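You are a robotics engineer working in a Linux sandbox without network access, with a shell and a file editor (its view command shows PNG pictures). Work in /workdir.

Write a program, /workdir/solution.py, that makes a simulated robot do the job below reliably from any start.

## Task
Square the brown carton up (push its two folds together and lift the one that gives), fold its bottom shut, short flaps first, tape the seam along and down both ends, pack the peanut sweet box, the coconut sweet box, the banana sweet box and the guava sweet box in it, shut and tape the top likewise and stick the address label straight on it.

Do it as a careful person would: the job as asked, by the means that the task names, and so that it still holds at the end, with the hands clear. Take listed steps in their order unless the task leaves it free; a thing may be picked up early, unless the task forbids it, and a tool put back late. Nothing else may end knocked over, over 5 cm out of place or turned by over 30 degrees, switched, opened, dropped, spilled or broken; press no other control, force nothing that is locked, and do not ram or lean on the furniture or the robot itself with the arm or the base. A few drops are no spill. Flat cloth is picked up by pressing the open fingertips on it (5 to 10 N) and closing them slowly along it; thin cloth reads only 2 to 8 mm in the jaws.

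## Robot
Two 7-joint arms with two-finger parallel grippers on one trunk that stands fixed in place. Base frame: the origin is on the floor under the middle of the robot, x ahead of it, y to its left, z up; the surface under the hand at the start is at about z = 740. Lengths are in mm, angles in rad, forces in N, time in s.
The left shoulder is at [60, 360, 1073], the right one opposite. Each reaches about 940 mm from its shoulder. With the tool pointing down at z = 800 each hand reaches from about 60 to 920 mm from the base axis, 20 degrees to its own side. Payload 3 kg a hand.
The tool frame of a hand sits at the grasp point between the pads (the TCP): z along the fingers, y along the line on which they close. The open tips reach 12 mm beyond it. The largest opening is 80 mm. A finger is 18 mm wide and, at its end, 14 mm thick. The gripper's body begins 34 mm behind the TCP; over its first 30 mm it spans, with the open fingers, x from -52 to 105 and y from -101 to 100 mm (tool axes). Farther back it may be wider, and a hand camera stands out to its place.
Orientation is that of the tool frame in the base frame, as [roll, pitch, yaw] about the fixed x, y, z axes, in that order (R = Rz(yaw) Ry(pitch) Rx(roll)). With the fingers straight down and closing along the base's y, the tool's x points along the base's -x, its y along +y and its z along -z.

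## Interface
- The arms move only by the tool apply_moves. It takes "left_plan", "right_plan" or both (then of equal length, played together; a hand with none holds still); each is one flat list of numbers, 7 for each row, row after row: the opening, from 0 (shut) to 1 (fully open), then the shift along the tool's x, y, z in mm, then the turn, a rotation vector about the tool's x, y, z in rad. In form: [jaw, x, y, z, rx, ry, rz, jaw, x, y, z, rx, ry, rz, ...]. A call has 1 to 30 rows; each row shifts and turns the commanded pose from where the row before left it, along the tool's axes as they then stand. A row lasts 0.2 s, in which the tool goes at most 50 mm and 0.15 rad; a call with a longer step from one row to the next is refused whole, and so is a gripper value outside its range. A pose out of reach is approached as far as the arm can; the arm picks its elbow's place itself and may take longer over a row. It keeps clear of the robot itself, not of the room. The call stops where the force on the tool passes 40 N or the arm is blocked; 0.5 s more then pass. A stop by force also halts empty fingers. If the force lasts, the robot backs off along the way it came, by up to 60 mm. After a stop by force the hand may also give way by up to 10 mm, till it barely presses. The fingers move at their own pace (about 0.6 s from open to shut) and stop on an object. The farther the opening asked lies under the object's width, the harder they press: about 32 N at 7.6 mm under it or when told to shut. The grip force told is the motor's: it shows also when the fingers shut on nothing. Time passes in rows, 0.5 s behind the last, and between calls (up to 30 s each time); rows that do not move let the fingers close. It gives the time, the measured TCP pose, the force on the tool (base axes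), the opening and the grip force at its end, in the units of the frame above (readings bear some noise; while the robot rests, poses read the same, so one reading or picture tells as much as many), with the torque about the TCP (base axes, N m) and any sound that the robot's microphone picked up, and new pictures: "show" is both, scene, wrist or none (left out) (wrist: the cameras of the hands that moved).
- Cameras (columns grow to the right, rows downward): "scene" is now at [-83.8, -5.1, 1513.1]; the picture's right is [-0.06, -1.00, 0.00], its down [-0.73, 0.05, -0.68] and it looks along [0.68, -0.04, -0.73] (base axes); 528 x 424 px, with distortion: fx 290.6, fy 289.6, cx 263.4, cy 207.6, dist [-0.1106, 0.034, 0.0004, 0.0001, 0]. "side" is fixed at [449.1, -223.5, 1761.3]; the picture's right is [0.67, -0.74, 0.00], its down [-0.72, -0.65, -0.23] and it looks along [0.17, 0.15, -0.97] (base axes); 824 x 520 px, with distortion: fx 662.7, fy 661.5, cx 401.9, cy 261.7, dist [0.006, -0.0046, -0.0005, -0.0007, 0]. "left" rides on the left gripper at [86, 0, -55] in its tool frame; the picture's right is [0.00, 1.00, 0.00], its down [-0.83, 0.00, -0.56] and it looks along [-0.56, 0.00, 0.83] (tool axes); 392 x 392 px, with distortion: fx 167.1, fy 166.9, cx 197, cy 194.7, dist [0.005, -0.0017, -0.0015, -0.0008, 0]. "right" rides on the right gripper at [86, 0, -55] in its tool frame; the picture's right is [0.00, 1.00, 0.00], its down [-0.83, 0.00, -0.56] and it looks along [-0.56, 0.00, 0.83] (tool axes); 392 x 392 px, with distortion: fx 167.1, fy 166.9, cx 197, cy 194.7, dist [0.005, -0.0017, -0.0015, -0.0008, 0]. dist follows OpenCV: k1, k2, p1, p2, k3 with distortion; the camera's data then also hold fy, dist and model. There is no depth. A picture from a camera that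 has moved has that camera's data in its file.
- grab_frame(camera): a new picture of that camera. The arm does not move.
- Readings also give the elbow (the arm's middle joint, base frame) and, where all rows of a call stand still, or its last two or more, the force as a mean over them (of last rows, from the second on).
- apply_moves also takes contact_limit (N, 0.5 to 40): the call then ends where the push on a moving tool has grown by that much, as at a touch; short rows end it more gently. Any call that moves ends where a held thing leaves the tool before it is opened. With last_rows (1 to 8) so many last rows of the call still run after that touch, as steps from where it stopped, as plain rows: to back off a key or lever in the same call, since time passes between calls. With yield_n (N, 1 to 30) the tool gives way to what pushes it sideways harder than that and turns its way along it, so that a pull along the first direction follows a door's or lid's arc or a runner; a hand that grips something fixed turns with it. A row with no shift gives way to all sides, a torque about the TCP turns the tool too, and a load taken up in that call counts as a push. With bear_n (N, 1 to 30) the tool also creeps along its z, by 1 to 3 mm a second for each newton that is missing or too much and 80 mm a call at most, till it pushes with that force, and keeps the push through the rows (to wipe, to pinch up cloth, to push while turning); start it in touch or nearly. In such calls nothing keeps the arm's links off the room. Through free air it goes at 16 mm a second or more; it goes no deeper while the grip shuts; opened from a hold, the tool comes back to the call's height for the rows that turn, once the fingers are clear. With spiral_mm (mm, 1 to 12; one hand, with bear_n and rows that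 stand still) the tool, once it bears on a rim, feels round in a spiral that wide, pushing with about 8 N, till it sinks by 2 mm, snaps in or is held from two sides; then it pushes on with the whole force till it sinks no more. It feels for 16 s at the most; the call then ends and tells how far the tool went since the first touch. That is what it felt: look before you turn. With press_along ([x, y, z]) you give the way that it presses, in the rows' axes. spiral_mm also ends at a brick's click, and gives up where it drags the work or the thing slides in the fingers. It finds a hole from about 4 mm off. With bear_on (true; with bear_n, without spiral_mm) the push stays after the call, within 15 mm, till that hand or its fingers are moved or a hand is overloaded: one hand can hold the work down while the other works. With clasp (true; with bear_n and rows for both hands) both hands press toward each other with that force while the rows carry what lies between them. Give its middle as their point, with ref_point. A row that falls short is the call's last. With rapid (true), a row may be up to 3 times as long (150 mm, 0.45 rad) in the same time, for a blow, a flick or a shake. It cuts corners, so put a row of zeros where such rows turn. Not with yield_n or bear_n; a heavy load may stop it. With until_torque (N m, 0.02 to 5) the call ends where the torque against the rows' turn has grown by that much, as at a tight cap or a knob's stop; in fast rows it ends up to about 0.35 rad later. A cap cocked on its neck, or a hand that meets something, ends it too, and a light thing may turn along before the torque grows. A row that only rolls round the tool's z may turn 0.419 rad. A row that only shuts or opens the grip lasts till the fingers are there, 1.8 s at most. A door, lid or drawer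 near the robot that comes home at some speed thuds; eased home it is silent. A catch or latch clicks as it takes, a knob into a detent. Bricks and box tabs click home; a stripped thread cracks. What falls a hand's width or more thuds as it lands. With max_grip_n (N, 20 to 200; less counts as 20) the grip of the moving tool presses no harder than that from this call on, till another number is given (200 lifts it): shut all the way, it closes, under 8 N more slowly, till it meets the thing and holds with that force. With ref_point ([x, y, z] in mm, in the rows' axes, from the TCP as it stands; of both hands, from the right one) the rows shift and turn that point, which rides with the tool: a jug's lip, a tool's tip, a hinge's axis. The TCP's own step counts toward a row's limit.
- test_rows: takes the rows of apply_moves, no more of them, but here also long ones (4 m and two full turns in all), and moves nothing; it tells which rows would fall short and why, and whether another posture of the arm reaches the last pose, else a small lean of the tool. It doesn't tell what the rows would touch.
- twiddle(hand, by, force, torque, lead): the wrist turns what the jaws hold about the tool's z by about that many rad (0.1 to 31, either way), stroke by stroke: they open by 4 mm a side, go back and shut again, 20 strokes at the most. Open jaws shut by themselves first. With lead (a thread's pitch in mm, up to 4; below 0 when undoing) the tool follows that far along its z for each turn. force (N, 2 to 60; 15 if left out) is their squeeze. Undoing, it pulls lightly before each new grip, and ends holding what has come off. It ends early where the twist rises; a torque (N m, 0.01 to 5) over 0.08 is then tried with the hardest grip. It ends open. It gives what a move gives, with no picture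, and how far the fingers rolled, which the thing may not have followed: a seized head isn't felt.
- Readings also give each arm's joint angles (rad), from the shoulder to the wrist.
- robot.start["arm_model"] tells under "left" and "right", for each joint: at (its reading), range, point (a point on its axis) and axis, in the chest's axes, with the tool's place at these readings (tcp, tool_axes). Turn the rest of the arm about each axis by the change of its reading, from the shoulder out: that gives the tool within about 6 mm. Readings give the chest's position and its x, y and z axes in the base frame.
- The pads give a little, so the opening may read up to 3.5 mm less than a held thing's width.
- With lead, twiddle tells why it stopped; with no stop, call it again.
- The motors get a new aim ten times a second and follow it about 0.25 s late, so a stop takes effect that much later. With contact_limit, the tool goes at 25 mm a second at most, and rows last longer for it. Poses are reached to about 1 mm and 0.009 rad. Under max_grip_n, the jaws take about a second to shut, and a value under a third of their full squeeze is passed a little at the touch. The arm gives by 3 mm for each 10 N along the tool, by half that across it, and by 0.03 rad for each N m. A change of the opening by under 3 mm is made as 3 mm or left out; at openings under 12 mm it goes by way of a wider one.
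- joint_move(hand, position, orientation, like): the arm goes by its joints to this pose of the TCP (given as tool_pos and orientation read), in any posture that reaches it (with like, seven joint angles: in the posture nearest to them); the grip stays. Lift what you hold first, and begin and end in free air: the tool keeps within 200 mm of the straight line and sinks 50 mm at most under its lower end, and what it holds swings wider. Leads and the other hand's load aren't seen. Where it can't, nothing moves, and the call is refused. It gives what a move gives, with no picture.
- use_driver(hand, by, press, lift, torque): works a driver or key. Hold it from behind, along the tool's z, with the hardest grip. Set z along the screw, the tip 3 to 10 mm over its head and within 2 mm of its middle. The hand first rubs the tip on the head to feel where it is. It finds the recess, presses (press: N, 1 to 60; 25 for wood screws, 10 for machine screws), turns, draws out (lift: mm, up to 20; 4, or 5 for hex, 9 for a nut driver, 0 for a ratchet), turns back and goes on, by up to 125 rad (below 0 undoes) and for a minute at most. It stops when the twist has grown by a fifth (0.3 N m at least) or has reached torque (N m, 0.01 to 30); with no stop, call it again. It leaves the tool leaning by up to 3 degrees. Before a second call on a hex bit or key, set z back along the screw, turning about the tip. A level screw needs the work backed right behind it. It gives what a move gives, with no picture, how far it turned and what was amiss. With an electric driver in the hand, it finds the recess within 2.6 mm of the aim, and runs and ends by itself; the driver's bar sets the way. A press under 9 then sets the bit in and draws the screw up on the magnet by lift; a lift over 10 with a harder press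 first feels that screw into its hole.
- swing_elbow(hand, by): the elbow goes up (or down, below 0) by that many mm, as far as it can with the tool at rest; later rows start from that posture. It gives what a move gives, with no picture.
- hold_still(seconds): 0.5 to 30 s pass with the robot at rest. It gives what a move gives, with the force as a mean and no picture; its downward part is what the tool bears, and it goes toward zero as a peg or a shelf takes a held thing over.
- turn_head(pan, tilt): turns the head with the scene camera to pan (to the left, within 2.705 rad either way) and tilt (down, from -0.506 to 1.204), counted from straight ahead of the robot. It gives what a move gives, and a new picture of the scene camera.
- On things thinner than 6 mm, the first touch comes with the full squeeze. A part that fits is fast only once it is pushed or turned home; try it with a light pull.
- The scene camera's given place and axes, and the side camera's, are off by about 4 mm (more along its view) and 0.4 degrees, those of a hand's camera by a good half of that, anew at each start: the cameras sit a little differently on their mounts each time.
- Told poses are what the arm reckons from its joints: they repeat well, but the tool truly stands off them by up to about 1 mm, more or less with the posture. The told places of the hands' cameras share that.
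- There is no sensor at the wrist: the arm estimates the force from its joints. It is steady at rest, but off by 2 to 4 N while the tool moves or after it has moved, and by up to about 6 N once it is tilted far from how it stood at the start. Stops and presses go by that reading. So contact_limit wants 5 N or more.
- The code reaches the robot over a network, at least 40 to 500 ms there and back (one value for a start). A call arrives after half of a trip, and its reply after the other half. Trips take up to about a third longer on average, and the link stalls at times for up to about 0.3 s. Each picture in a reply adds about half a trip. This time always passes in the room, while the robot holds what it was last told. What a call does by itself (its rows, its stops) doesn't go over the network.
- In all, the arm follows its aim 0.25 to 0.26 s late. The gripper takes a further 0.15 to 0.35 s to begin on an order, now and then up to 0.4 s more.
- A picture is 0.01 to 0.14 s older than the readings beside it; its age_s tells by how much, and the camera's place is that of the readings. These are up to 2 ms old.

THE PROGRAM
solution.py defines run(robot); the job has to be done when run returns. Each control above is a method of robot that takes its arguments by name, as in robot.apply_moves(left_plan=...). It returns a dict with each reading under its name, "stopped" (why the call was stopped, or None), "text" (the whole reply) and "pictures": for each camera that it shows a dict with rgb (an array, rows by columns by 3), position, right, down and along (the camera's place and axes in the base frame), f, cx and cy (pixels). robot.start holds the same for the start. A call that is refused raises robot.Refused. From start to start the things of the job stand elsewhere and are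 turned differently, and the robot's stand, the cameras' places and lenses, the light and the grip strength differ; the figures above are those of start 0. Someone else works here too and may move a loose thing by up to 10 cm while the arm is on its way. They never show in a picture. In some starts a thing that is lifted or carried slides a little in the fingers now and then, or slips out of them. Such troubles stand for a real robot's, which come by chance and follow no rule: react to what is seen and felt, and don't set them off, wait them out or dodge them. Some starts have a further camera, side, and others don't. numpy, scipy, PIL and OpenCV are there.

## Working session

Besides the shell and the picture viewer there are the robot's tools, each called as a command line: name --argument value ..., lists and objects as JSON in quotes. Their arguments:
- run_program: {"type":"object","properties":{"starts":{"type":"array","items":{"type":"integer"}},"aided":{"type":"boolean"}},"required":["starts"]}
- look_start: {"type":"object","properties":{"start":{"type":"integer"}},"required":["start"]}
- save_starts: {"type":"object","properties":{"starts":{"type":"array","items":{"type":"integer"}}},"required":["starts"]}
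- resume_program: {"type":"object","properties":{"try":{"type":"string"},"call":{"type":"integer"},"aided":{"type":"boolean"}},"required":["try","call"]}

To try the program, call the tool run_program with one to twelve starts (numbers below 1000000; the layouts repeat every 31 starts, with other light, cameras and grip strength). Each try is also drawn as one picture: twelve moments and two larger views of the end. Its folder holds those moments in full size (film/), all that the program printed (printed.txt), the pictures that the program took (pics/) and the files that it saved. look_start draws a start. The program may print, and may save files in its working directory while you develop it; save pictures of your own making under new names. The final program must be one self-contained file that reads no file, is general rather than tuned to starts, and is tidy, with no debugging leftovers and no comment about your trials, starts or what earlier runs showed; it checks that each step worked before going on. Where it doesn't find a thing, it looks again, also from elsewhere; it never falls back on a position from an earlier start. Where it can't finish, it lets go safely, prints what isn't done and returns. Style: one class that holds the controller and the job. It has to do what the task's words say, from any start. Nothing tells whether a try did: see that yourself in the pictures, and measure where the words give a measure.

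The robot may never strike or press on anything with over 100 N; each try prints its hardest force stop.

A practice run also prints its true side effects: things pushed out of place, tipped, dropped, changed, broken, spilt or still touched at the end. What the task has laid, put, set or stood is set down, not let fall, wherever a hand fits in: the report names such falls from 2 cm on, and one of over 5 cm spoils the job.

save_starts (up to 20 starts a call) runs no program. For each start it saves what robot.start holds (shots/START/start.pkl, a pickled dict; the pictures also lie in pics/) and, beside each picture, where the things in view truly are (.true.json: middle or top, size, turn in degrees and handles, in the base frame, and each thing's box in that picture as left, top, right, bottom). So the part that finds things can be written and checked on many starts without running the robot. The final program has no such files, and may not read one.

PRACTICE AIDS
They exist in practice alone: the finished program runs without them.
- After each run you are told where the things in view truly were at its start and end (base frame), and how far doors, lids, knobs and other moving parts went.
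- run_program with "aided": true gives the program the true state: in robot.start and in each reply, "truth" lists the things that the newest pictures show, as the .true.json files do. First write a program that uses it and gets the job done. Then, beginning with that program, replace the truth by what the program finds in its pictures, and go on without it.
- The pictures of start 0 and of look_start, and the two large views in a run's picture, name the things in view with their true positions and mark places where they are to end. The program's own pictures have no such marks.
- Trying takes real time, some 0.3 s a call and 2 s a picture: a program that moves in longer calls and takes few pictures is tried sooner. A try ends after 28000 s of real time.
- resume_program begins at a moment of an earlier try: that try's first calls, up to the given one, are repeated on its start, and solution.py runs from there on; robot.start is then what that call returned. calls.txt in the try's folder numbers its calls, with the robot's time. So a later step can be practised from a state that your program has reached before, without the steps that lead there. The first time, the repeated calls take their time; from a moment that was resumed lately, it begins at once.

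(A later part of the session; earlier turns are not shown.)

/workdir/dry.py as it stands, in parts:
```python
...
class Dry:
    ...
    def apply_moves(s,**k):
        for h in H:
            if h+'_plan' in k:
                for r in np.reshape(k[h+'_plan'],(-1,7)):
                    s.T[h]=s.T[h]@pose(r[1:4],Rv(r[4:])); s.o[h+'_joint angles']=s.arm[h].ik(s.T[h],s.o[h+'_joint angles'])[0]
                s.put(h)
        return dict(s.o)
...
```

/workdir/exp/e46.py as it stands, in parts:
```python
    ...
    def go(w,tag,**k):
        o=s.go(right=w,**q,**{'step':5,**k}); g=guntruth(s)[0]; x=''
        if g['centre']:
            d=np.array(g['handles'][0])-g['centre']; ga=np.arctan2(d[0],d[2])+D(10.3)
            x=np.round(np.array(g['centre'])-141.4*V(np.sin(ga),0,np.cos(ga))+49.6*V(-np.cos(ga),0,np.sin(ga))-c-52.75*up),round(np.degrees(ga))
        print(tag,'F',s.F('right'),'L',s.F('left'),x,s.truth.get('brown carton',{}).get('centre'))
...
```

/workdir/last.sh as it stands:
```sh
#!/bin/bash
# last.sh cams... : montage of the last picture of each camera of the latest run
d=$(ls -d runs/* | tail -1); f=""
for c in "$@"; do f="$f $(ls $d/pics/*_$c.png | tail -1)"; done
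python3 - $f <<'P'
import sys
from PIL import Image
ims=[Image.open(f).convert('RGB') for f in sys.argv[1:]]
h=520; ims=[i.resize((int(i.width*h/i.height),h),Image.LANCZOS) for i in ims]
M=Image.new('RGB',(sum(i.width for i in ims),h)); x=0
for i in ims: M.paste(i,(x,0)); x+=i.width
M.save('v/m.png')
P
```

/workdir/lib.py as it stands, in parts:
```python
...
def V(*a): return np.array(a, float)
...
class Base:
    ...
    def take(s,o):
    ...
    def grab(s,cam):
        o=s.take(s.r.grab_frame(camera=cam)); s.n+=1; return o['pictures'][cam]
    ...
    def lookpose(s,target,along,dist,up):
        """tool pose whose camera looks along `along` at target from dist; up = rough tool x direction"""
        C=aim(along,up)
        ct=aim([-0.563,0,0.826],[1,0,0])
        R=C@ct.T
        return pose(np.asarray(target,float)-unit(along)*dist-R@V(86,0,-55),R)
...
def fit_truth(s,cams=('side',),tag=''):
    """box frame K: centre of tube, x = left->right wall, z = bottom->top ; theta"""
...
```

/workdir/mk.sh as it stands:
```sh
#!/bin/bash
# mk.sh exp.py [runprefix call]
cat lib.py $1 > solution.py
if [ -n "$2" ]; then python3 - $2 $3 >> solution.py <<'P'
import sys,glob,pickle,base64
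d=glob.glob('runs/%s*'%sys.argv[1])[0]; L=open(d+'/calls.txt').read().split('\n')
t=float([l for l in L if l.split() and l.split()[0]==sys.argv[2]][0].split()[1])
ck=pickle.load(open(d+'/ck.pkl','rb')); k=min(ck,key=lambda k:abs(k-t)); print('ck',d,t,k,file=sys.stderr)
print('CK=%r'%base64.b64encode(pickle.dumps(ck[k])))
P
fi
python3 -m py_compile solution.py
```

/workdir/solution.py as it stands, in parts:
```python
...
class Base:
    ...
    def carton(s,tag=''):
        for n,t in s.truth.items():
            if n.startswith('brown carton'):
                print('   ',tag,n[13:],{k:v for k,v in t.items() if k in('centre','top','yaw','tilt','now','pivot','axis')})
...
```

resume_program --try "048_start22" --call 235 --aided true

```text
start 22: the program ran to its end; ended at 388 s after 60 calls; force stops 0; side effects: parcel gun is still touched; picture: runs/055_start22/film.png
truly, at the start (base frame, mm): brown carton middle [556.0, -105.0, 742.0], turned -90.0 degrees; peanut sweet box middle [448.0, 73.0, 759.0], turned -55.0 degrees; brown carton inside top [512.0, -105.0, 818.0], turned -90.0 degrees; coconut sweet box middle [478.0, 246.0, 757.0], turned -126.0 degrees; banana sweet box middle [556.0, 143.0, 755.0], turned -169.0 degrees; guava sweet box middle [770.0, 1.0, 758.0], turned 15.0 degrees; address label middle [713.0, 110.0, 815.0], turned -90.0 degrees; brown carton back top flap middle [644.0, -256.0, 751.0], turned to 0.0 degrees (shut 90.0, open 0.0); brown carton back wall middle [555.0, -255.0, 751.0], turned to 178.0 degrees (shut 90.0, open 0.0); label feeder middle [746.0, 110.0, 777.0], turned -90.0 degrees; brown carton back bottom flap middle [466.0, -255.0, 751.0], turned to 0.0 degrees (shut 90.0, open 0.0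); brown carton front top flap middle [645.0, -106.0, 742.0], turned to 0.0 degrees (shut 90.0, open 0.0); brown carton left top flap middle [641.0, -76.0, 748.0], turned to 0.0 degrees (shut 90.0, open 0.0); brown carton left wall middle [556.0, -75.0, 748.0], turned to 2.0 degrees (shut 90.0, open 0.0); brown carton front bottom flap middle [467.0, -105.0, 742.0], turned to 0.0 degrees (shut 90.0, open 0.0); red tape gun middle [614.0, -566.0, 769.0], turned 10.0 degrees
truly, at the end (base frame, mm): brown carton middle [556.0, -152.0, 866.0], turned -179.0 degrees; peanut sweet box middle [448.0, 73.0, 759.0], turned -55.0 degrees; brown carton inside top [557.0, -229.0, 911.0], turned -179.0 degrees; coconut sweet box middle [478.0, 246.0, 757.0], turned -126.0 degrees; banana sweet box middle [556.0, 143.0, 755.0], turned -169.0 degrees; guava sweet box middle [770.0, 1.0, 758.0], turned 15.0 degrees; address label middle [713.0, 110.0, 815.0], turned -90.0 degrees; red tape gun middle [606.0, -479.0, 1162.0], turned -176.0 degrees; brown carton front bottom flap middle [557.0, -190.0, 917.0], turned to 90.3 degrees (shut 90.0, open 0.0); brown carton left bottom flap middle [623.0, -226.0, 913.0], turned to 90.0 degrees (shut 90.0, open 0.0); brown carton right bottom flap middle [486.0, -232.0, 913.0], turned to 90.0 degrees (shut 90.0, open 0.0); brown carton back bottom flap middle [552.0, -268.0, 917.0], turned to 90.3 degrees (shut 90.0, open 0.0); brown carton left wall middle [661.0, -227.0, 866.0], turned to 87.5 degrees (shut 90.0, open 0.0); brown carton front top flap middle [556.0, -153.0, 778.0], turned to 0.7 degrees (shut 90.0, open 0.0); brown carton right wall middle [447.0, -231.0, 866.0], turned to 87.5 degrees (shut 90.0, open 0.0); brown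 carton back wall middle [553.0, -306.0, 866.0], turned to 92.5 degrees (shut 90.0, open 0.0)
truly, parts that move: brown carton back top flap turns from 90 (shut) to 0 (open) degrees: 0 at the start, 0 to 0 on the way, 0 at the end; brown carton back wall turns from 90 (shut) to 0 (open) degrees: 178 at the start, 92.5 to 178 on the way, 92.5 at the end; brown carton back bottom flap turns from 90 (shut) to 0 (open) degrees: 0 at the start, 0 to 90.3 on the way, 90.3 at the end; brown carton front top flap turns from 90 (shut) to 0 (open) degrees: 0 at the start, -0.1 to 0.8 on the way, 0.7 at the end; brown carton left top flap turns from 90 (shut) to 0 (open) degrees: 0 at the start, 0 to 0 on the way, 0 at the end; brown carton left wall turns from 90 (shut) to 0 (open) degrees: 2 at the start, 2 to 87.5 on the way, 87.5 at the end; brown carton front bottom flap turns from 90 (shut) to 0 (open) degrees: 0 at the start, 0 to 90.3 on the way, 90.3 at the end; brown carton right bottom flap turns from 90 (shut) to 0 (open) degrees: 89.7 at the start, 89.7 to 90 on the way, 90 at the end
 == start c=[ 554. -230.  866.] x=[-1.   -0.02  0.  ] z=[-0.  0. -1.] th=87.5 kB=90 fB=90 ft=0 lB=90 rB=90 rt=0 Fl [0.  1.8 7.6] Fr [-2.  -0.2 -5.4]
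pre F [-2.2  0.2 -4.5] L [ 0.1  1.7 13.9] (array([130.,   1., -49.]), 10) [556.0, -153.0, 866.0]
   NOTE heard rip
wall F [ 5.5 -0.5 -4.2] L [-0.8  2.5 14.2] (array([120.,   1., -51.]), 8) [556.0, -153.0, 866.0]
   NOTE heard rip
up F [ 3.1 -1.5 -5.9] L [ 0.1  1.5 13.5] (array([122.,   1.,  -7.]), 7) [556.0, -153.0, 866.0]
   NOTE heard rip
corner F [ 2.5  0.4 -2.9] L [ 0.5  1.2 13.2] (array([115.,   1.,   7.]), 8) [556.0, -153.0, 866.0]
   NOTE heard rip, rip
top F [-0.1  0.6  1.8] L [ 1.2  1.  13. ] (array([39., -0., 11.]), 10) [556.0, -153.0, 866.0]
   NOTE heard rip, rip, rip
mid F [0.8 0.2 5.1] L [-0.7 -2.4 13. ] (array([-28.,  -0.,  11.]), -10) [556.0, -153.0, 866.0]
   NOTE heard rip, rip, rip, rip
end F [-0.9  0.5  0.5] L [-1.2 -1.6 13.1] (array([-104.,   -1.,   12.]), -37) [556.0, -153.0, 866.0]
   NOTE heard rip
corner F [-6.9 -1.  -2.9] L [ 1.  -2.8 11.9] (array([-119.,   -2.,   -2.]), -49) [556.0, -153.0, 866.0]
   NOTE heard rip
down F [-6.3 -0.7 -4.4] L [ 0.4 -1.8 12.7] (array([-119.,   -1.,  -28.]), -48) [556.0, -153.0, 866.0]
   NOTE heard rip
down F [-5.7 -0.7 -3.6] L [ 0.4 -1.6 12.6] (array([-120.,   -2.,  -52.]), -48) [556.0, -153.0, 866.0]
5 F [-1.3 -1.  -4.8] L [ 1.  -2.5 11.9] (array([-127.,   -2.,  -49.]), -50) [556.0, -153.0, 866.0]
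   MY IK FAILS right 0.025 [-0.407 -0.347  0.029  3.017  1.231  1.744 -0.446]
20 F [-0.2  0.4 -5.9] L [ 0.4 -1.4 12.7] (array([-143.,   -2.,  -50.]), -49) [556.0, -153.0, 866.0]
   MY IK FAILS right 0.017 [-0.406 -0.478  0.031  3.01   1.262  1.795 -0.213]
-20 F [-2.  -0.2 -5.7] L [ 0.6 -1.9 12.3] (array([-144.,   -2.,  -20.]), -44) [556.0, -153.0, 866.0]
10 F [-1.7 -0.6 -6.2] L [ 0.3 -1.8 12.4] (array([-144.,   -3.,   10.]), -44) [556.0, -153.0, 866.0]
   NOTE heard snap
60 F [-1.  -0.5 -5.3] L [ 0.1 -1.4 12.7] (array([-142.,   -2.,   60.]), -45) [556.0, -153.0, 866.0]
 ==  c=[ 554. -229.  866.] x=[-1.   -0.02  0.  ] z=[-0.  0. -1.] th=87.5 kB=90 fB=90 ft=1 lB=90 rB=90 rt=0 Fl [ 2.  -1.8 -0.5] Fr [-3.   0.2 -5.5]
```

```bash
cd /workdir; cat > exp/e47.py <<'E'

def run(robot):
    s=Base(robot); q=dict(quiet=True); up=V(0,0,1)
    K,th=fit_truth(s,tag='start'); c=K[:3,3]
    s.take(robot.turn_head(pan=-0.3,tilt=0.9))
    s.go(left=s.lookpose(c+V(-100,0,30),[.55,-.5,-.55],200,[-1,1,0]),**q); s.grab('left')
    s.go(left=s.lookpose(c+V(20,0,50),[0,-.3,-.9],200,[0,1,0]),**q); s.grab('left')
E
./mk.sh exp/e47.py 055 $(tail -1 runs/055_start22/calls.txt | awk '{print $1}'); tail -2 runs/055_start22/calls.txt; ./last.sh side scene
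```

```text
294 387.4 s grab_frame
295 387.6 s grab_frameck runs/055_start22 387.6 387.4
```

View /workdir/v/m.png

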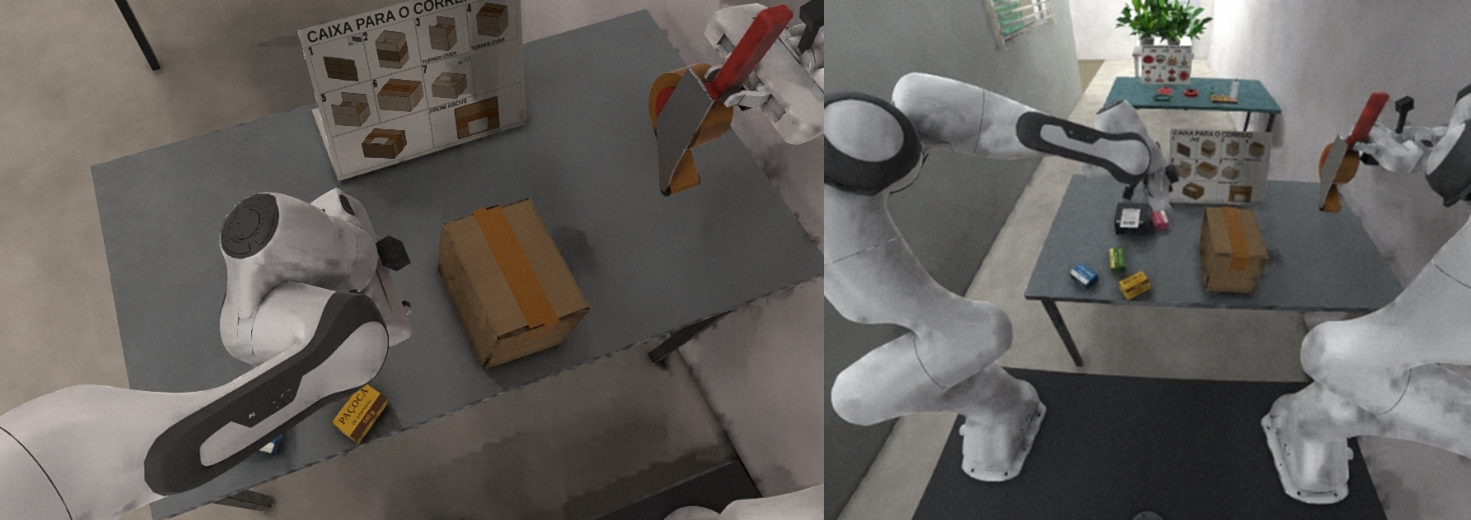

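resume_program --try "055_start22" --call 295 --aided true

```text
start 22: the program ran to its end; ended at 391 s after 6 calls; force stops 0; side effects: parcel gun is still touched; picture: runs/056_start22/film.png
truly, at the start (base frame, mm): brown carton middle [556.0, -105.0, 742.0], turned -90.0 degrees; peanut sweet box middle [448.0, 73.0, 759.0], turned -55.0 degrees; brown carton inside top [512.0, -105.0, 818.0], turned -90.0 degrees; coconut sweet box middle [478.0, 246.0, 757.0], turned -126.0 degrees; banana sweet box middle [556.0, 143.0, 755.0], turned -169.0 degrees; guava sweet box middle [770.0, 1.0, 758.0], turned 15.0 degrees; address label middle [713.0, 110.0, 815.0], turned -90.0 degrees; brown carton back top flap middle [644.0, -256.0, 751.0], turned to 0.0 degrees (shut 90.0, open 0.0); brown carton back wall middle [555.0, -255.0, 751.0], turned to 178.0 degrees (shut 90.0, open 0.0); label feeder middle [746.0, 110.0, 777.0], turned -90.0 degrees; brown carton back bottom flap middle [466.0, -255.0, 751.0], turned to 0.0 degrees (shut 90.0, open 0.0); brown carton front top flap middle [645.0, -106.0, 742.0], turned to 0.0 degrees (shut 90.0, open 0.0); brown carton left top flap middle [641.0, -76.0, 748.0], turned to 0.0 degrees (shut 90.0, open 0.0); brown carton left wall middle [556.0, -75.0, 748.0], turned to 2.0 degrees (shut 90.0, open 0.0); brown carton front bottom flap middle [467.0, -105.0, 742.0], turned to 0.0 degrees (shut 90.0, open 0.0); red tape gun middle [614.0, -566.0, 769.0], turned 10.0 degrees
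truly, at the end (base frame, mm): brown carton middle [556.0, -152.0, 866.0], turned -179.0 degrees; peanut sweet box middle [448.0, 73.0, 759.0], turned -55.0 degrees; brown carton inside top [557.0, -229.0, 911.0], turned -179.0 degrees; coconut sweet box middle [478.0, 246.0, 757.0], turned -126.0 degrees; banana sweet box middle [556.0, 143.0, 755.0], turned -169.0 degrees; guava sweet box middle [770.0, 1.0, 758.0], turned 15.0 degrees; red tape gun middle [606.0, -479.0, 1162.0], turned -177.0 degrees; brown carton right bottom flap middle [486.0, -232.0, 913.0], turned to 90.0 degrees (shut 90.0, open 0.0); brown carton right wall middle [447.0, -231.0, 866.0], turned to 87.5 degrees (shut 90.0, open 0.0); brown carton front bottom flap middle [557.0, -190.0, 917.0], turned to 90.3 degrees (shut 90.0, open 0.0); brown carton back bottom flap middle [552.0, -268.0, 917.0], turned to 90.3 degrees (shut 90.0, open 0.0); brown carton right top flap middle [447.0, -231.0, 782.0], turned to 0.0 degrees (shut 90.0, open 0.0); brown carton back wall middle [553.0, -306.0, 866.0], turned to 92.5 degrees (shut 90.0, open 0.0); brown carton left bottom flap middle [623.0, -226.0, 913.0], turned to 90.0 degrees (shut 90.0, open 0.0); brown carton front top flap middle [556.0, -153.0, 778.0], turned to 0.7 degrees (shut 90.0, open 0.0); brown carton back top flap middle [553.0, -303.0, 778.0], turned to 3.9 degrees (shut 90.0, open 0.0)
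truly, parts that move: brown carton back top flap turns from 90 (shut) to 0 (open) degrees: 0 at the start, 0 to 3.9 on the way, 3.9 at the end; brown carton back wall turns from 90 (shut) to 0 (open) degrees: 178 at the start, 92.5 to 178 on the way, 92.5 at the end; brown carton back bottom flap turns from 90 (shut) to 0 (open) degrees: 0 at the start, 0 to 90.3 on the way, 90.3 at the end; brown carton front top flap turns from 90 (shut) to 0 (open) degrees: 0 at the start, -0.1 to 0.8 on the way, 0.7 at the end; brown carton left top flap turns from 90 (shut) to 0 (open) degrees: 0 at the start, 0 to 0 on the way, 0 at the end; brown carton left wall turns from 90 (shut) to 0 (open) degrees: 2 at the start, 2 to 87.5 on the way, 87.5 at the end; brown carton front bottom flap turns from 90 (shut) to 0 (open) degrees: 0 at the start, 0 to 90.3 on the way, 90.3 at the end; brown carton right bottom flap turns from 90 (shut) to 0 (open) degrees: 89.7 at the start, 89.7 to 90 on the way, 90 at the end
 == start c=[ 554. -229.  866.] x=[-1.   -0.02 -0.  ] z=[ 0.  0. -1.] th=87.5 kB=90 fB=90 ft=1 lB=90 rB=90 Fl [ 2.  -1.6 -0.4] Fr [-3.   0.2 -5. ]
   MY IK FAILS left 0.475 [ 0.868  1.541 -0.183  0.125  0.024  2.197 -0.722]
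   UNREACHABLE left hand would fall short: row 6, 7 (row 6: the arm is stretched; short by 5.0 mm and 0.017 rad; no clear posture reaches the last pose from here; it does with the tool turned by [-0.367, -0.349, -0.105] rad about the base axes)
```

```bash
cd /workdir; python3 - <<'P'
from PIL import Image
import glob
a=Image.open(sorted(glob.glob('runs/055_start22/pics/*_side.png'))[-1]).crop((420,180,620,380)).resize((600,600),Image.LANCZOS)
b=Image.open(sorted(glob.glob('runs/056_start22/pics/*_scene.png'))[-1]); print(b.size)
b=b.crop((200,90,340,230)).resize((600,600),Image.LANCZOS)
M=Image.new('RGB',(1200,600)); M.paste(a,(0,0)); M.paste(b,(600,0)); M.save('v/m.png')
P
ls runs/056_start22/film
```

```text
(528, 424)
00_331s.png
01_331s.png
02_349s.png
03_349s.png
04_371s.png
05_371s.png
06_388s.png
07_388s.png
08_389s.png
09_389s.png
10_391s.png
11_391s.png
```

View /workdir/v/m.png

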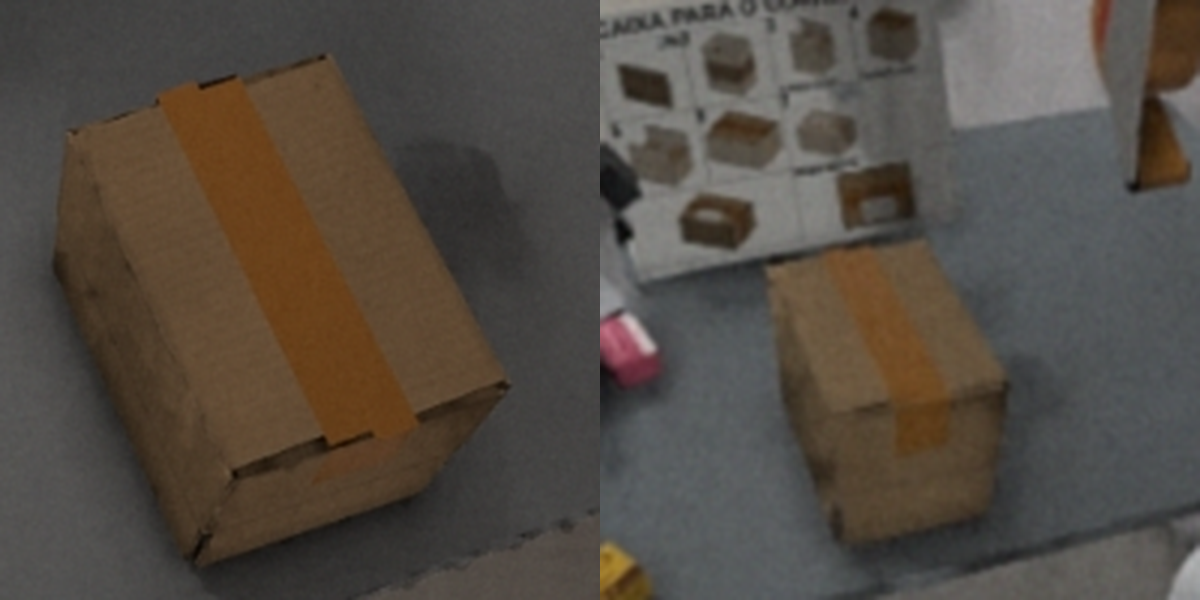

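```bash
cd /workdir
cat exp/e45.py | head -40; cat kin.py | head -60; python3 - <<'P'
import pickle,json,glob,numpy as np
for i in range(31):
    o=pickle.load(open(f'shots/{i}/start.pkl','rb'))
    T={}
    for f in glob.glob(f'shots/{i}/pics/*.true.json'):
        t=json.load(open(f))
        for k in (t['things'] if isinstance(t,dict) else t): T[k['name']]=k
    g=lambda n:(T[n]['centre'],T[n]['yaw']) if n in T else None
    print(i,np.round(o['left_tool_pos']),np.round(o['right_tool_pos']),g('brown carton'),g('red tape gun'),g('address label'),list(o['pictures']).count('side'))
P
```

```text
def run(robot):
    s=Base(robot); up=V(0,0,1); q=dict(quiet=True)
    s.arm['right'].follow=lambda Ts,q:(np.array([q]),0)
    Gn=pose([614,-566,769],Rz(D(10))); rel=pose([-40,-17.5,7],tdir(0,-20)); P=Gn@rel
    s.go(left=pose([400,420,1050],DOWN),right=[(shift(P,0,0,200),.6),shift(P,0,0,40)],**q)
    s.go(right=P,step=10); s.grip(right=0); s.go(right=shift(P,0,0,200),**q); print(guntruth(s)[0]); s.grab('right')
    def say(tag):
        j=np.array(s.last['right_joint angles']); a=s.arm['right']; print(tag,np.round(j,1),'m%.2f'%np.minimum(j-a.lo,a.hi-j).min(),np.round(s.last['right_elbow']),'low%.0f'%a.lowest(j),'e%.0f'%np.linalg.norm(s.meas('right')[:3,3]-s.cmd['right'][:3,3]),'t%.0f'%s.last['t'])
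    s.go(right=[pose([600,-500,1000],Rz(D(a)))@rel for a in(-40,-90)],**q); say('yawed')
    t=V(0,1,0)
    for c in(V(540,-150,919),V(540,-150,845),V(640,-200,919),V(640,-200,845)):
        G=lambda a,h,ga:gunpose(c+a*t+h*up,np.sin(D(ga))*t-np.cos(D(ga))*up,np.cos(D(ga))*t+np.sin(D(ga))*up)@rel
        for w in((-170,40,10),(-120,-50,10),(0,12,0),(120,12,-35),(130,-50,-48),(140,60,-35)):
            s.go(right=G(*w),**q); say(w) if w[1] in(-50,12) and w!=(120,12,-35) else None
            if w[0]==130: print(guntruth(s)[0]['centre'],np.round((G(*w)@np.linalg.inv(rel))[:3,3]))
        s.grab('scene')
exec(open('/workdir/lib.py').read())
O=pickle.load(open('/workdir/shots/22/start.pkl','rb')); ARM={h:Arm(O['arm_model'][h],O) for h in H}
def bfk(a,Q):
    N=len(Q); R=np.tile(np.eye(3),(N,1,1)); t=np.zeros((N,3)); P=np.zeros((N,7,3)); A=np.zeros((N,7,3))
    for i in range(7):
        P[:,i]=R@a.P[i]+t; A[:,i]=R@a.A[i]; d=(Q[:,i]-a.q0[i])[:,None,None]
        R=R@(np.eye(3)+np.sin(d)*a.K[i]+(1-np.cos(d))*a.K2[i]); t=P[:,i]-R@a.P[i]
    return R@a.T[:3,:3],R@a.T[:3,3]+t,P,A
def bik(a,T,Q,it=30,gain=.1):
    mid=(a.lo+a.hi)/2; half=(a.hi-a.lo)/2
    for k in range(it):
        R,t,P,A=bfk(a,Q)
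        e=np.c_[(T[:3,3]-t)/300,Rot.from_matrix(T[:3,:3]@R.transpose(0,2,1)).as_rotvec()]; n=np.linalg.norm(e,axis=1)
        if k==it-1: break
        J=np.concatenate([np.cross(A,t[:,None]-P)/300,A],2).transpose(0,2,1)
        Ji=J.transpose(0,2,1)@np.linalg.inv(J@J.transpose(0,2,1)+1e-3*np.eye(6))
        g=-gain*((Q-mid)/half)**7*(k<it-3)
        Q=np.clip(Q+(Ji@(e*np.minimum(1,.4/np.maximum(n,1e-9))[:,None])[...,None])[...,0]+((np.eye(7)-Ji@J)@g[...,None])[...,0],a.lo,a.hi)
    return Q,n,P
def families(h,way,i0,N=300,top=4):
    a=ARM[h]; rng=np.random.default_rng(0)
    Q,n,P=bik(a,way[i0],rng.uniform(a.lo,a.hi,(N,7)),50,.01); Q=Q[n<1e-3]
    if not len(Q): return []
    res={i0:Q}; sc=np.full(len(Q),9.); low=np.full(len(Q),9999.)
    for rg in(range(i0+1,len(way)),range(i0-1,-1,-1)):
        q=Q; prev=way[i0]
        for i in rg:
            for T in dense([prev,way[i]],40,.15):
                q,n,P=bik(a,T,q,6,.25)
                m=np.minimum(q-a.lo,a.hi-q).min(1)-n*20; low=np.minimum(low,np.minimum(P[:,3,2]-80,P[:,5,2]-80))
                body=np.min([np.hypot(*(P[:,3]*u+P[:,5]*(1-u))[:,:2].T) for u in(0,.5,1)],0)
                sc=np.minimum(sc,np.minimum(m,np.minimum((low-770)/100,(body-230)/100)))
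            res[i]=q; prev=way[i]
    out=[]
    for k in np.argsort(-sc):
        if all(np.abs(res[i0][k]-o[2][i0])[[4,6]].max()>1.2 for o in out): out.append((sc[k],low[k],{i:res[i][k] for i in res}))
        if len(out)==top: break
    return out
0 [ 620.  204. 1064.] [ 437. -311.  975.] ([637.0, -204.0, 742.0], -86.0) None ([759.0, 62.0, 815.0], -97.0) 1
1 [550. 138. 998.] [ 551. -290.  994.] None None ([813.0, 10.0, 815.0], -90.0) 1
2 [ 606.  236. 1075.] [ 610. -275.  989.] ([669.0, -178.0, 742.0], -99.0) ([714.0, -566.0, 769.0], 10.0) ([813.0, 110.0, 815.0], -90.0) 1
3 [ 578.  163. 1069.] [ 564. -345. 1010.] ([628.0, -229.0, 742.0], -79.0) ([768.0, -648.0, 769.0], 15.0) ([839.0, 12.0, 815.0], -121.0) 1
4 [ 579.  321. 1068.] [ 548. -185. 1053.] ([657.0, -71.0, 742.0], -94.0) None ([830.0, 110.0, 815.0], -82.0) 1
5 [ 593.  138. 1042.] [ 487. -293. 1059.] None None ([656.0, -42.0, 815.0], -76.0) 1
6 [ 600.  200. 1078.] [ 620. -240. 1075.] None None ([778.0, 274.0, 815.0], -83.0) 1
7 [ 499.  184. 1029.] [ 529. -337. 1059.] ([575.0, -213.0, 742.0], -78.0) None ([671.0, 215.0, 815.0], -90.0) 1
8 [ 557.  156. 1060.] [ 518. -304. 1042.] ([678.0, -287.0, 742.0], -92.0) None ([831.0, -18.0, 815.0], -72.0) 1
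9 [ 531.  172. 1032.] [ 606. -300. 1046.] ([722.0, -158.0, 742.0], -102.0) ([864.0, -450.0, 769.0], 5.0) ([871.0, 105.0, 815.0], -110.0) 1
10 [ 494.  264. 1018.] [ 526. -165.  982.] ([600.0, -55.0, 742.0], -90.0) None ([713.0, 210.0, 815.0], -90.0) 1
11 [ 568.  292. 1052.] [ 490. -168. 1049.] ([666.0, -113.0, 742.0], -76.0) None ([775.0, 230.0, 815.0], -77.0) 1
12 [601. 268. 995.] [ 613. -327. 1048.] ([635.0, -167.0, 742.0], -85.0) None ([800.0, 91.0, 815.0], -107.0) 1
13 [ 646.  156. 1070.] [ 492. -354. 1034.] ([668.0, -212.0, 742.0], -80.0) None ([748.0, 11.0, 815.0], -72.0) 1
14 [ 642.  107. 1016.] [ 425. -326. 1003.] ([696.0, -270.0, 742.0], -84.0) None ([819.0, 0.0, 815.0], -79.0) 1
15 [572. 111. 993.] [ 422. -322. 1038.] ([570.0, -301.0, 742.0], -69.0) None ([808.0, -8.0, 815.0], -100.0) 1
16 [ 628.  117. 1018.] [ 432. -382. 1066.] ([580.0, -289.0, 742.0], -57.0) None ([825.0, -103.0, 815.0], -62.0) 1
17 [637. 127. 984.] [ 587. -269. 1053.] ([700.0, -205.0, 742.0], -90.0) None ([813.0, 60.0, 815.0], -90.0) 1
18 [603. 222. 983.] [ 498. -268. 1061.] ([668.0, -228.0, 742.0], -99.0) None ([813.0, 60.0, 815.0], -90.0) 1
19 [ 640.  249. 1017.] [ 495. -249. 1016.] ([726.0, -192.0, 742.0], -88.0) None ([762.0, 45.0, 815.0], -97.0) 1
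20 [ 408.   48. 1069.] [ 454. -294. 1038.] None None ([788.0, -42.0, 815.0], -85.0) 1
21 [ 505.  106. 1058.] [ 489. -372. 1059.] ([563.0, -313.0, 742.0], -25.0) None ([770.0, 45.0, 815.0], -61.0) 1
22 [606. 226. 997.] [ 620. -288. 1017.] ([556.0, -105.0, 742.0], -90.0) ([614.0, -566.0, 769.0], 10.0) ([713.0, 110.0, 815.0], -90.0) 1
23 [ 489.  233. 1065.] [ 586. -250. 1012.] ([719.0, -199.0, 742.0], -73.0) None ([832.0, 93.0, 815.0], -69.0) 1
24 [ 496.  204. 1035.] [ 540. -304. 1004.] None ([485.0, -483.0, 769.0], 24.0) ([624.0, 111.0, 815.0], -83.0) 1
25 [ 582.  210. 1055.] [ 551. -294.  998.] ([546.0, -188.0, 742.0], -103.0) None ([715.0, 177.0, 815.0], -90.0) 1
26 [483.  46. 984.] [ 480. -306. 1074.] ([409.0, -249.0, 742.0], -101.0) None ([634.0, -29.0, 815.0], -72.0) 1
27 [ 599.  166. 1024.] [ 415. -324. 1022.] ([710.0, -268.0, 742.0], -64.0) None ([869.0, -38.0, 815.0], -90.0) 1
28 [ 452.  315. 1061.] [ 509.  -92. 1053.] ([700.0, -55.0, 742.0], -90.0) None ([813.0, 210.0, 815.0], -90.0) 1
29 [ 548.  306. 1079.] [ 644. -231. 1076.] ([722.0, -128.0, 742.0], -97.0) None ([911.0, 96.0, 815.0], -116.0) 1
30 [651. 200. 976.] [ 443. -334. 1027.] None ([603.0, -632.0, 769.0], 7.0) ([696.0, 29.0, 815.0], -122.0) 1
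```

```bash
cd /workdir; mkdir -p src; cat > src/a_head.py <<'E'
"""Square, close, tape, pack and label a carton with two arms.

Lengths are in mm, forces in N and angles in degrees; poses are 4 x 4 matrices in the base frame.
"""
import cv2
import numpy as np
from scipy.spatial.transform import Rotation

HANDS = ('left', 'right')
SIDE = {'left': 1, 'right': -1}
X, Y, UP = np.eye(3)
TABLE = 740.0

# The carton: half its inner length and width, the board, the flaps and their hinges' distance from its middle.
HALF_LENGTH, HALF_WIDTH, BOARD, FLAP = 105.0, 75.0, 3.5, 76.0
LONG_HINGE, SHORT_HINGE = 51.0, 47.0
LID = LONG_HINGE + BOARD / 2

# The tape gun in its own frame: the roller's middle and radius, and where the handle is taken.
ROLLER, ROLLER_RADIUS = np.array([141.4, -49.6, 0.0]), 12.3

SWEETS = {'peanut': (85, 52, 38), 'coconut': (80, 55, 34), 'banana': (88, 48, 30), 'guava': (75, 50, 36)}


class Trouble(Exception):
    """A step did not work."""


def vec(*values):
    return np.array(values, float)


def unit(v):
    return np.asarray(v, float) / np.linalg.norm(v)


def sin(degrees):
    return np.sin(np.radians(degrees))


def cos(degrees):
    return np.cos(np.radians(degrees))


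def wrap(degrees, period=360):
    return (degrees + period / 2) % period - period / 2


def heading(v):
    return np.degrees(np.arctan2(v[1], v[0]))


def spin(axis, degrees):
    return cv2.Rodrigues(np.radians(degrees) * np.asarray(axis, float))[0]


def aim(z, x):
    """The orientation with this z axis and its x axis as near to x as can be."""
    z = unit(z)
    x = unit(x - z * (x @ z))
    return np.column_stack([x, np.cross(z, x), z])


def tool(yaw=0.0, pitch=0.0):
    """The fingers pointing down and pitched toward the heading yaw, the camera behind them."""
    return spin(UP, yaw) @ spin(Y, -pitch) @ aim(-UP, -X)


def pose(point, orientation=np.eye(3)):
    frame = np.eye(4)
    frame[:3, :3], frame[:3, 3] = orientation, point
    return frame


def place(frame, points):
    return np.asarray(points, float) @ frame[:3, :3].T + frame[:3, 3]


def shift(frame, by):
    return pose(frame[:3, 3] + by, frame[:3, :3])


def turn_about(frame, point, axis, degrees):
    rotation = spin(axis, degrees)
    return pose(point + rotation @ (frame[:3, 3] - point), rotation @ frame[:3, :3])


def turn_between(a, b):
    return Rotation.from_matrix(a[:3, :3].T @ b[:3, :3]).as_rotvec()


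def touching(orientation, point, normal, gap=0.0):
    """The tool's pose in which the fingertips just meet, at this point, a face with this outward normal."""
    tips = vec(*[(x, y, 12) for x in (-9, 9) for y in (-13 - gap / 2, 13 + gap / 2)]) @ orientation.T
    depth = tips @ normal
    return pose(point - tips[depth < depth.min() + 1.5].mean(0), orientation)


def on_flap(hinge, inward, angle, radius):
    """A point on the outer face of a flap that is folded inward by angle, and that face's normal."""
    normal = sin(angle) * UP - cos(angle) * inward
    return hinge + radius * (cos(angle) * UP + sin(angle) * inward) + BOARD / 2 * normal, normal


def gun_frame(roller, down, travel):
    """The gun's frame with its roller at this point, pointing along down and taping along travel."""
    y = -aim(down, travel)[:, 0]
    axes = np.column_stack([unit(down), y, np.cross(unit(down), y)])
    return pose(roller - axes @ ROLLER, axes)

E
cat > src/c_motion.py <<'E'

class CartonPacker:
    """The controller and the job."""

    def __init__(self, robot):
        self.robot = robot
        self.reading = {}
        self.heard = []
        self.take(robot.start)
        self.target = {hand: self.measured(hand) for hand in HANDS}
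        self.jaw = {hand: 1.0 for hand in HANDS}

    # ---------------------------------------------------------------- moving

    def take(self, reply):
        self.reading.update(reply)
        if reply.get('heard'):
            self.heard += [sound.strip() for sound in str(reply['heard']).split(',')]
        return reply

    def measured(self, hand):
        turn = Rotation.from_euler('xyz', self.reading[hand + '_orientation'])
        return pose(self.reading[hand + '_tool_pos'], turn.as_matrix())

    def force(self, hand):
        return np.array(self.reading[hand + '_contact_force'])

    def gap(self, hand):
        return self.reading[hand + '_finger_gap']

    def interpolate(self, ways, step, turn):
        """Cuts ways of poses or (pose, opening) pairs, played together, into rows of (pose, opening)."""
        now = {hand: (self.target[hand], self.jaw[hand]) for hand in ways}
        rows = {hand: [] for hand in ways}
        for index in range(max(map(len, ways.values()))):
            goals, count = {}, 1
            for hand, way in ways.items():
                entry = way[min(index, len(way) - 1)]
                goal, jaw = entry if isinstance(entry, tuple) else (entry, now[hand][1])
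                start = now[hand][0]
                goal = start if goal is None else goal
                goals[hand] = (start, goal[:3, 3] - start[:3, 3], turn_between(start, goal), jaw)
                count = max(count, np.linalg.norm(goals[hand][1]) / step,
                            np.degrees(np.linalg.norm(goals[hand][2])) / turn)
                now[hand] = (goal, jaw)
            count = int(np.ceil(count - 1e-6))
            for hand, (start, travel, rotation, jaw) in goals.items():
                for part in np.arange(1, count + 1) / count:
                    turned = start[:3, :3] @ cv2.Rodrigues(rotation * part)[0]
                    rows[hand].append((pose(start[:3, 3] + travel * part, turned), jaw))
        return rows

    def plans(self, rows):
        plans = {}
        for hand, sequence in rows.items():
            before, numbers = self.target[hand], []
            for frame, jaw in sequence:
                travel = before[:3, :3].T @ (frame[:3, 3] - before[:3, 3])
                numbers += [jaw, *travel, *turn_between(before, frame)]
                before = frame
            plans[hand + '_plan'] = [float(number) for number in numbers]
        return plans

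    @staticmethod
    def ways(left, right):
        given = {'left': left, 'right': right}
        return {hand: way if isinstance(way, list) else [way] for hand, way in given.items() if way is not None}

    def falls_short(self, plans):
        text = self.robot.test_rows(**plans)['text']
        return text if 'fall short' in text else None

    def reachable(self, left=None, right=None):
        rows = self.interpolate(self.ways(left, right), 2000, 100)
        return not self.falls_short(self.plans(rows))

    def move(self, left=None, right=None, step=45.0, turn=8.0, **options):
        """Takes the hands along their ways; tells whether they went on to the end."""
        rows = self.interpolate(self.ways(left, right), step, turn)
        for first in range(0, len(next(iter(rows.values()))), 30):
            batch = {hand: sequence[first:first + 30] for hand, sequence in rows.items()}
            plans = self.plans(batch)
            short = self.falls_short(plans)
            if short:
                raise Trouble('out of reach: ' + short)
            reply = self.take(self.robot.apply_moves(**plans, **options))
            for hand, sequence in batch.items():
                self.target[hand], self.jaw[hand] = sequence[-1]
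            if reply['stopped']:
                self.target.update({hand: self.measured(hand) for hand in batch})
                if 'contact_limit' in options:
                    return False
                raise Trouble('stopped: ' + str(reply['stopped']))
        return True

    def nudge(self, hand, by, **options):
        return self.move(**{hand: shift(self.target[hand], by)}, **options)

    def grip(self, hand, jaw, **options):
        self.move(**{hand: [(None, jaw)] * 3}, **options)
        return self.gap(hand)

    def wait(self, seconds):
        self.take(self.robot.hold_still(seconds=seconds))

    def picture(self, camera):
        return self.take(self.robot.grab_frame(camera=camera))['pictures'][camera]

    def park(self, *hands):
        """Raises the hands and takes them to their own sides."""
        ways = {}
        for hand in hands:
            rest = pose((430, 400 * SIDE[hand] - 60, 1060), tool())
            lifted = shift(self.target[hand], max(0, 1020 - self.target[hand][2, 3]) * UP)
            ways[hand] = [lifted, rest]
        self.move(**ways)

E
cat > src/f_late.py <<'E'
    # ---------------------------------------------------------------- turning over, packing

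    def clasp_turn(self, height, offset, end_height):
        """Clasps the long walls at offset from their middle and tips the carton a quarter turn away."""
        centre = vec(*self.centre[:2], height)
        along, across = self.along, np.cross(UP, self.along)
        slant, lean = 70, 46

        def palm(hand, away):
            inward, forward = -SIDE[hand] * across, sin(slant) * along - cos(slant) * UP
            orientation = aim(cos(lean) * inward + sin(lean) * forward, forward)
            point = centre + offset - inward * (HALF_WIDTH + BOARD + away)
            return pose(point - orientation @ vec(-9, 0, 12), orientation)

        def tipped(frame, angle, clear):
            corners = vec(*[(x, 0, z) for x in (-108.5, 108.5) for z in (-LID, LONG_HINGE + FLAP)])
            lowest = (corners @ spin(Y, self.tipped + angle).T)[:, 2].min()
            return shift(turn_about(frame, centre, across, angle), (TABLE + clear - lowest - height) * UP)

        self.move(**{h: [(shift(palm(h, 40), 130 * UP), 0.7), palm(h, 25), palm(h, 10)] for h in HANDS})
        self.move(**{h: palm(h, -6) for h in HANDS}, step=3)
        self.note('clasped')
        way = [(0, 10)] + [(angle, 10) for angle in range(10, 91, 10)]
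        self.move(**{h: [tipped(palm(h, -6), *stage) for stage in way] for h in HANDS}, step=15, turn=5)
        self.note('tipped')
        self.move(**{h: tipped(palm(h, -6), 90, 0) for h in HANDS}, step=3)
        self.note('down')
        self.move(**{h: tipped(palm(h, 4), 90, 0) for h in HANDS}, step=3)
        self.move(**{h: [tipped(palm(h, 30), 90, 0), tipped(palm(h, 40), 90, 130)] for h in HANDS})
        self.tipped += 90

    def turn_over(self):
        self.tipped = 180
        self.find_carton()
        self.clasp_turn(TABLE + LONG_HINGE + FLAP, vec(0, 0, 0), 0)
        self.find_carton()
        self.clasp_turn(TABLE + HALF_LENGTH + BOARD, 45 * UP - 20 * self.along, 0)
        self.find_carton()

    def spread_flaps(self):
        """Bends both long flaps outward so that the hand can dip into the carton."""
        across = np.cross(UP, self.along)

        def push(hand, angle):
            outward = SIDE[hand] * across
            point, normal = on_flap(self.centre + HALF_WIDTH * outward + LONG_HINGE * UP, outward, angle, 56)
            orientation = aim(-cos(25) * UP - sin(25) * outward, outward)
            return pose(point - orientation @ vec(9, 0, 12), orientation)

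        self.move(**{h: [(shift(push(h, -20), 70 * UP), 0.6), push(h, -20)] for h in HANDS})
        self.move(**{h: [push(h, angle) for angle in range(-10, 81, 10)] for h in HANDS}, step=6)
        self.note('spread')
        self.wait(3)
        self.move(**{h: [push(h, 60), push(h, 40), shift(push(h, 30), 120 * UP)] for h in HANDS}, step=20)
        self.find_carton()
E
cat > src/z_tail.py <<'E'


def run(robot):
    CartonPacker(robot).run()
E
cat > dev.py <<'E'

import pickle, os, base64
np.set_printoptions(suppress=True, precision=2, linewidth=220)
CK = None
class Count:
    def __init__(s, r, n): s._r, s.n, s.start, s.Refused = r, n, r.start, r.Refused
    def __getattr__(s, k):
        f = getattr(s._r, k)
        def g(**kw):
            s.n += 1
            return f(**kw)
        return g
class Dev(CartonPacker):
    truth = {}
    def take(s, o):
        t = o.get('truth')
        if t:
            s.truth = dict(s.truth)
            for k in (t['things'] if isinstance(t, dict) else t): s.truth[k['name']] = k
        return super().take(o)
    def true_carton(s, cams=('side', 'scene')):
        s.truth = {}
        for c in cams:
            s.picture(c)
            if sum(n.startswith('brown carton') for n in s.truth) >= 7: break
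        t = {n[13:]: v for n, v in s.truth.items() if n.startswith('brown carton')}
        w = [v['now'] if 'back' not in n else 180 - v['now'] for n, v in t.items() if n.endswith('wall')]
        th = np.mean(w) if w else 90; e = vec(cos(th), 0, sin(th)); n = vec(-sin(th), 0, cos(th))
        mid = {'front': vec(0, 0, -1.75), 'back': 150 * e + vec(0, 0, 1.75), 'left': vec(-105, 0, 0) + 75 * e + 1.75 * n, 'right': vec(105, 0, 0) + 75 * e - 1.75 * n}
        A = []; B = []
        for k, v in t.items():
            p = k.split()
            if k == '': A.append(mid['front']); B.append(v['centre'])
            elif p[-1] == 'wall': A.append(mid[p[0]]); B.append(v['centre'])
            elif p[-1] == 'flap': A.append(mid[p[0]] + vec(0, (51 if p[0] in ('front', 'back') else 47) * (1 if p[1] == 'top' else -1), 0)); B.append(v['pivot'])
        if len(A) < 3: return None, th, ''
        A = np.array(A) - 75 * e; B = np.array(B, float)
        R = Rotation.align_vectors(B - B.mean(0), A - A.mean(0))[0].as_matrix(); c = B.mean(0) - R @ A.mean(0)
        sh = lambda n: ''.join(w[0] if w not in ('back', 'bottom') else {'back': 'k', 'bottom': 'B'}[w] for w in n.split()[:2])
        return pose(c, np.c_[R[:, 0], -R[:, 2], R[:, 1]]), th, ' '.join(f"{sh(n)}={v['now']:.0f}" for n, v in sorted(t.items()) if n.endswith('flap'))
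    def note(s, tag=''):
        if not s.truth and 'truth' not in s.robot.start: return None, 0
        K, th, fl = s.true_carton()
        where = f"c={np.round(K[:3, 3])} x={K[:3, 0]} z={K[:3, 2]}" if K is not None else '?'
        print(f" #{s.robot.n} t={s.reading['t']:.0f} {tag}: {where} th={th:.1f} {fl} Fl{s.force('left')} Fr{s.force('right')} {' '.join(s.heard[s.told:])}")
        s.told = len(s.heard)
        return K, th
    told = 0
    def checkpoint(s, name):
        d = {k: v for k, v in s.__dict__.items() if k not in ('robot', 'reading', 'ck', 'truth')}
        s.ck[name] = (s.robot.n, d)
        s.ck[name] = pickle.loads(pickle.dumps(s.ck[name]))
        pickle.dump(s.ck, open('ck.pkl', 'wb'))
    def play(s, steps):
        s.ck = {}
        for st in steps:
            name = st if isinstance(st, str) else st[0]
            s.checkpoint(name)
            print('STEP', name, 'call', s.robot.n, 't', round(s.reading['t']))
            try:
                getattr(s, st)() if isinstance(st, str) else st[1](s)
            except Trouble as e:
                print('TROUBLE', e); s.note('trouble'); s.checkpoint('trouble')
                for h in HANDS: print(h, s.measured(h)[:3, 3], s.reading[h + '_joint angles'])
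                return
        s.checkpoint('end')
def boot(robot):
    n, d = pickle.loads(base64.b64decode(CK)) if CK else (0, {})
    s = Dev(Count(robot, n)); s.__dict__.update(d); return s
E
cat > aid.py <<'E'

def _find_carton(s, *a, **k):
    K, th = s.note('find')
    s.centre = K[:3, 3]
    a = K[:3, 0] if abs(K[2, 0]) < .7 else K[:3, 2]
    a = unit(vec(a[0], a[1], 0)); s.along = a * np.sign(a @ getattr(s, 'along', X)); s.theta = th
Dev.find_carton = _find_carton
E
cat > mk <<'E'
#!/usr/bin/env python3
"""mk exp.py [runprefix checkpoint]  -> solution.py (dev build);  mk final -> tidy build"""
import sys, glob, pickle, base64, py_compile
src = ''.join(open(f).read() for f in sorted(glob.glob('src/*.py')))
if sys.argv[1] != 'final':
    src += open('dev.py').read() + open('aid.py').read() + open(sys.argv[1]).read()
    if len(sys.argv) > 2:
        d = glob.glob('runs/%s*' % sys.argv[2])[0]; ck = pickle.load(open(d + '/ck.pkl', 'rb'))
        n, st = ck[sys.argv[3]]
        print('try', d[5:], 'call', n, [l for l in open(d + '/calls.txt') if l.split() and l.split()[0] == str(n)])
        src += '\nCK = %r\n' % base64.b64encode(pickle.dumps((n, st)))
open('solution.py', 'w').write(src); py_compile.compile('solution.py', doraise=True)
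E
chmod +x mk
cat > exp/f1.py <<'E'

def gun_back(s):
    rel = pose([-40, -17.5, 0], tool()); P = pose([614, -566, 769], spin(UP, 10)) @ rel
    s.move(right=[gun_frame(vec(640, -560, 950), -Y, -X) @ rel, shift(P, 150 * UP), shift(P, 20 * UP)])
    s.move(right=shift(P, UP), step=5); s.grip('right', .6); s.nudge('right', 100 * UP); s.park('left', 'right')
def run(robot):
    s = boot(robot); s.robot.n = 295; s.jaw['right'] = 0.
    s.play([('gun', gun_back), 'turn_over', 'spread_flaps'])
E
./mk exp/f1.py
```

```text
(no output)
```

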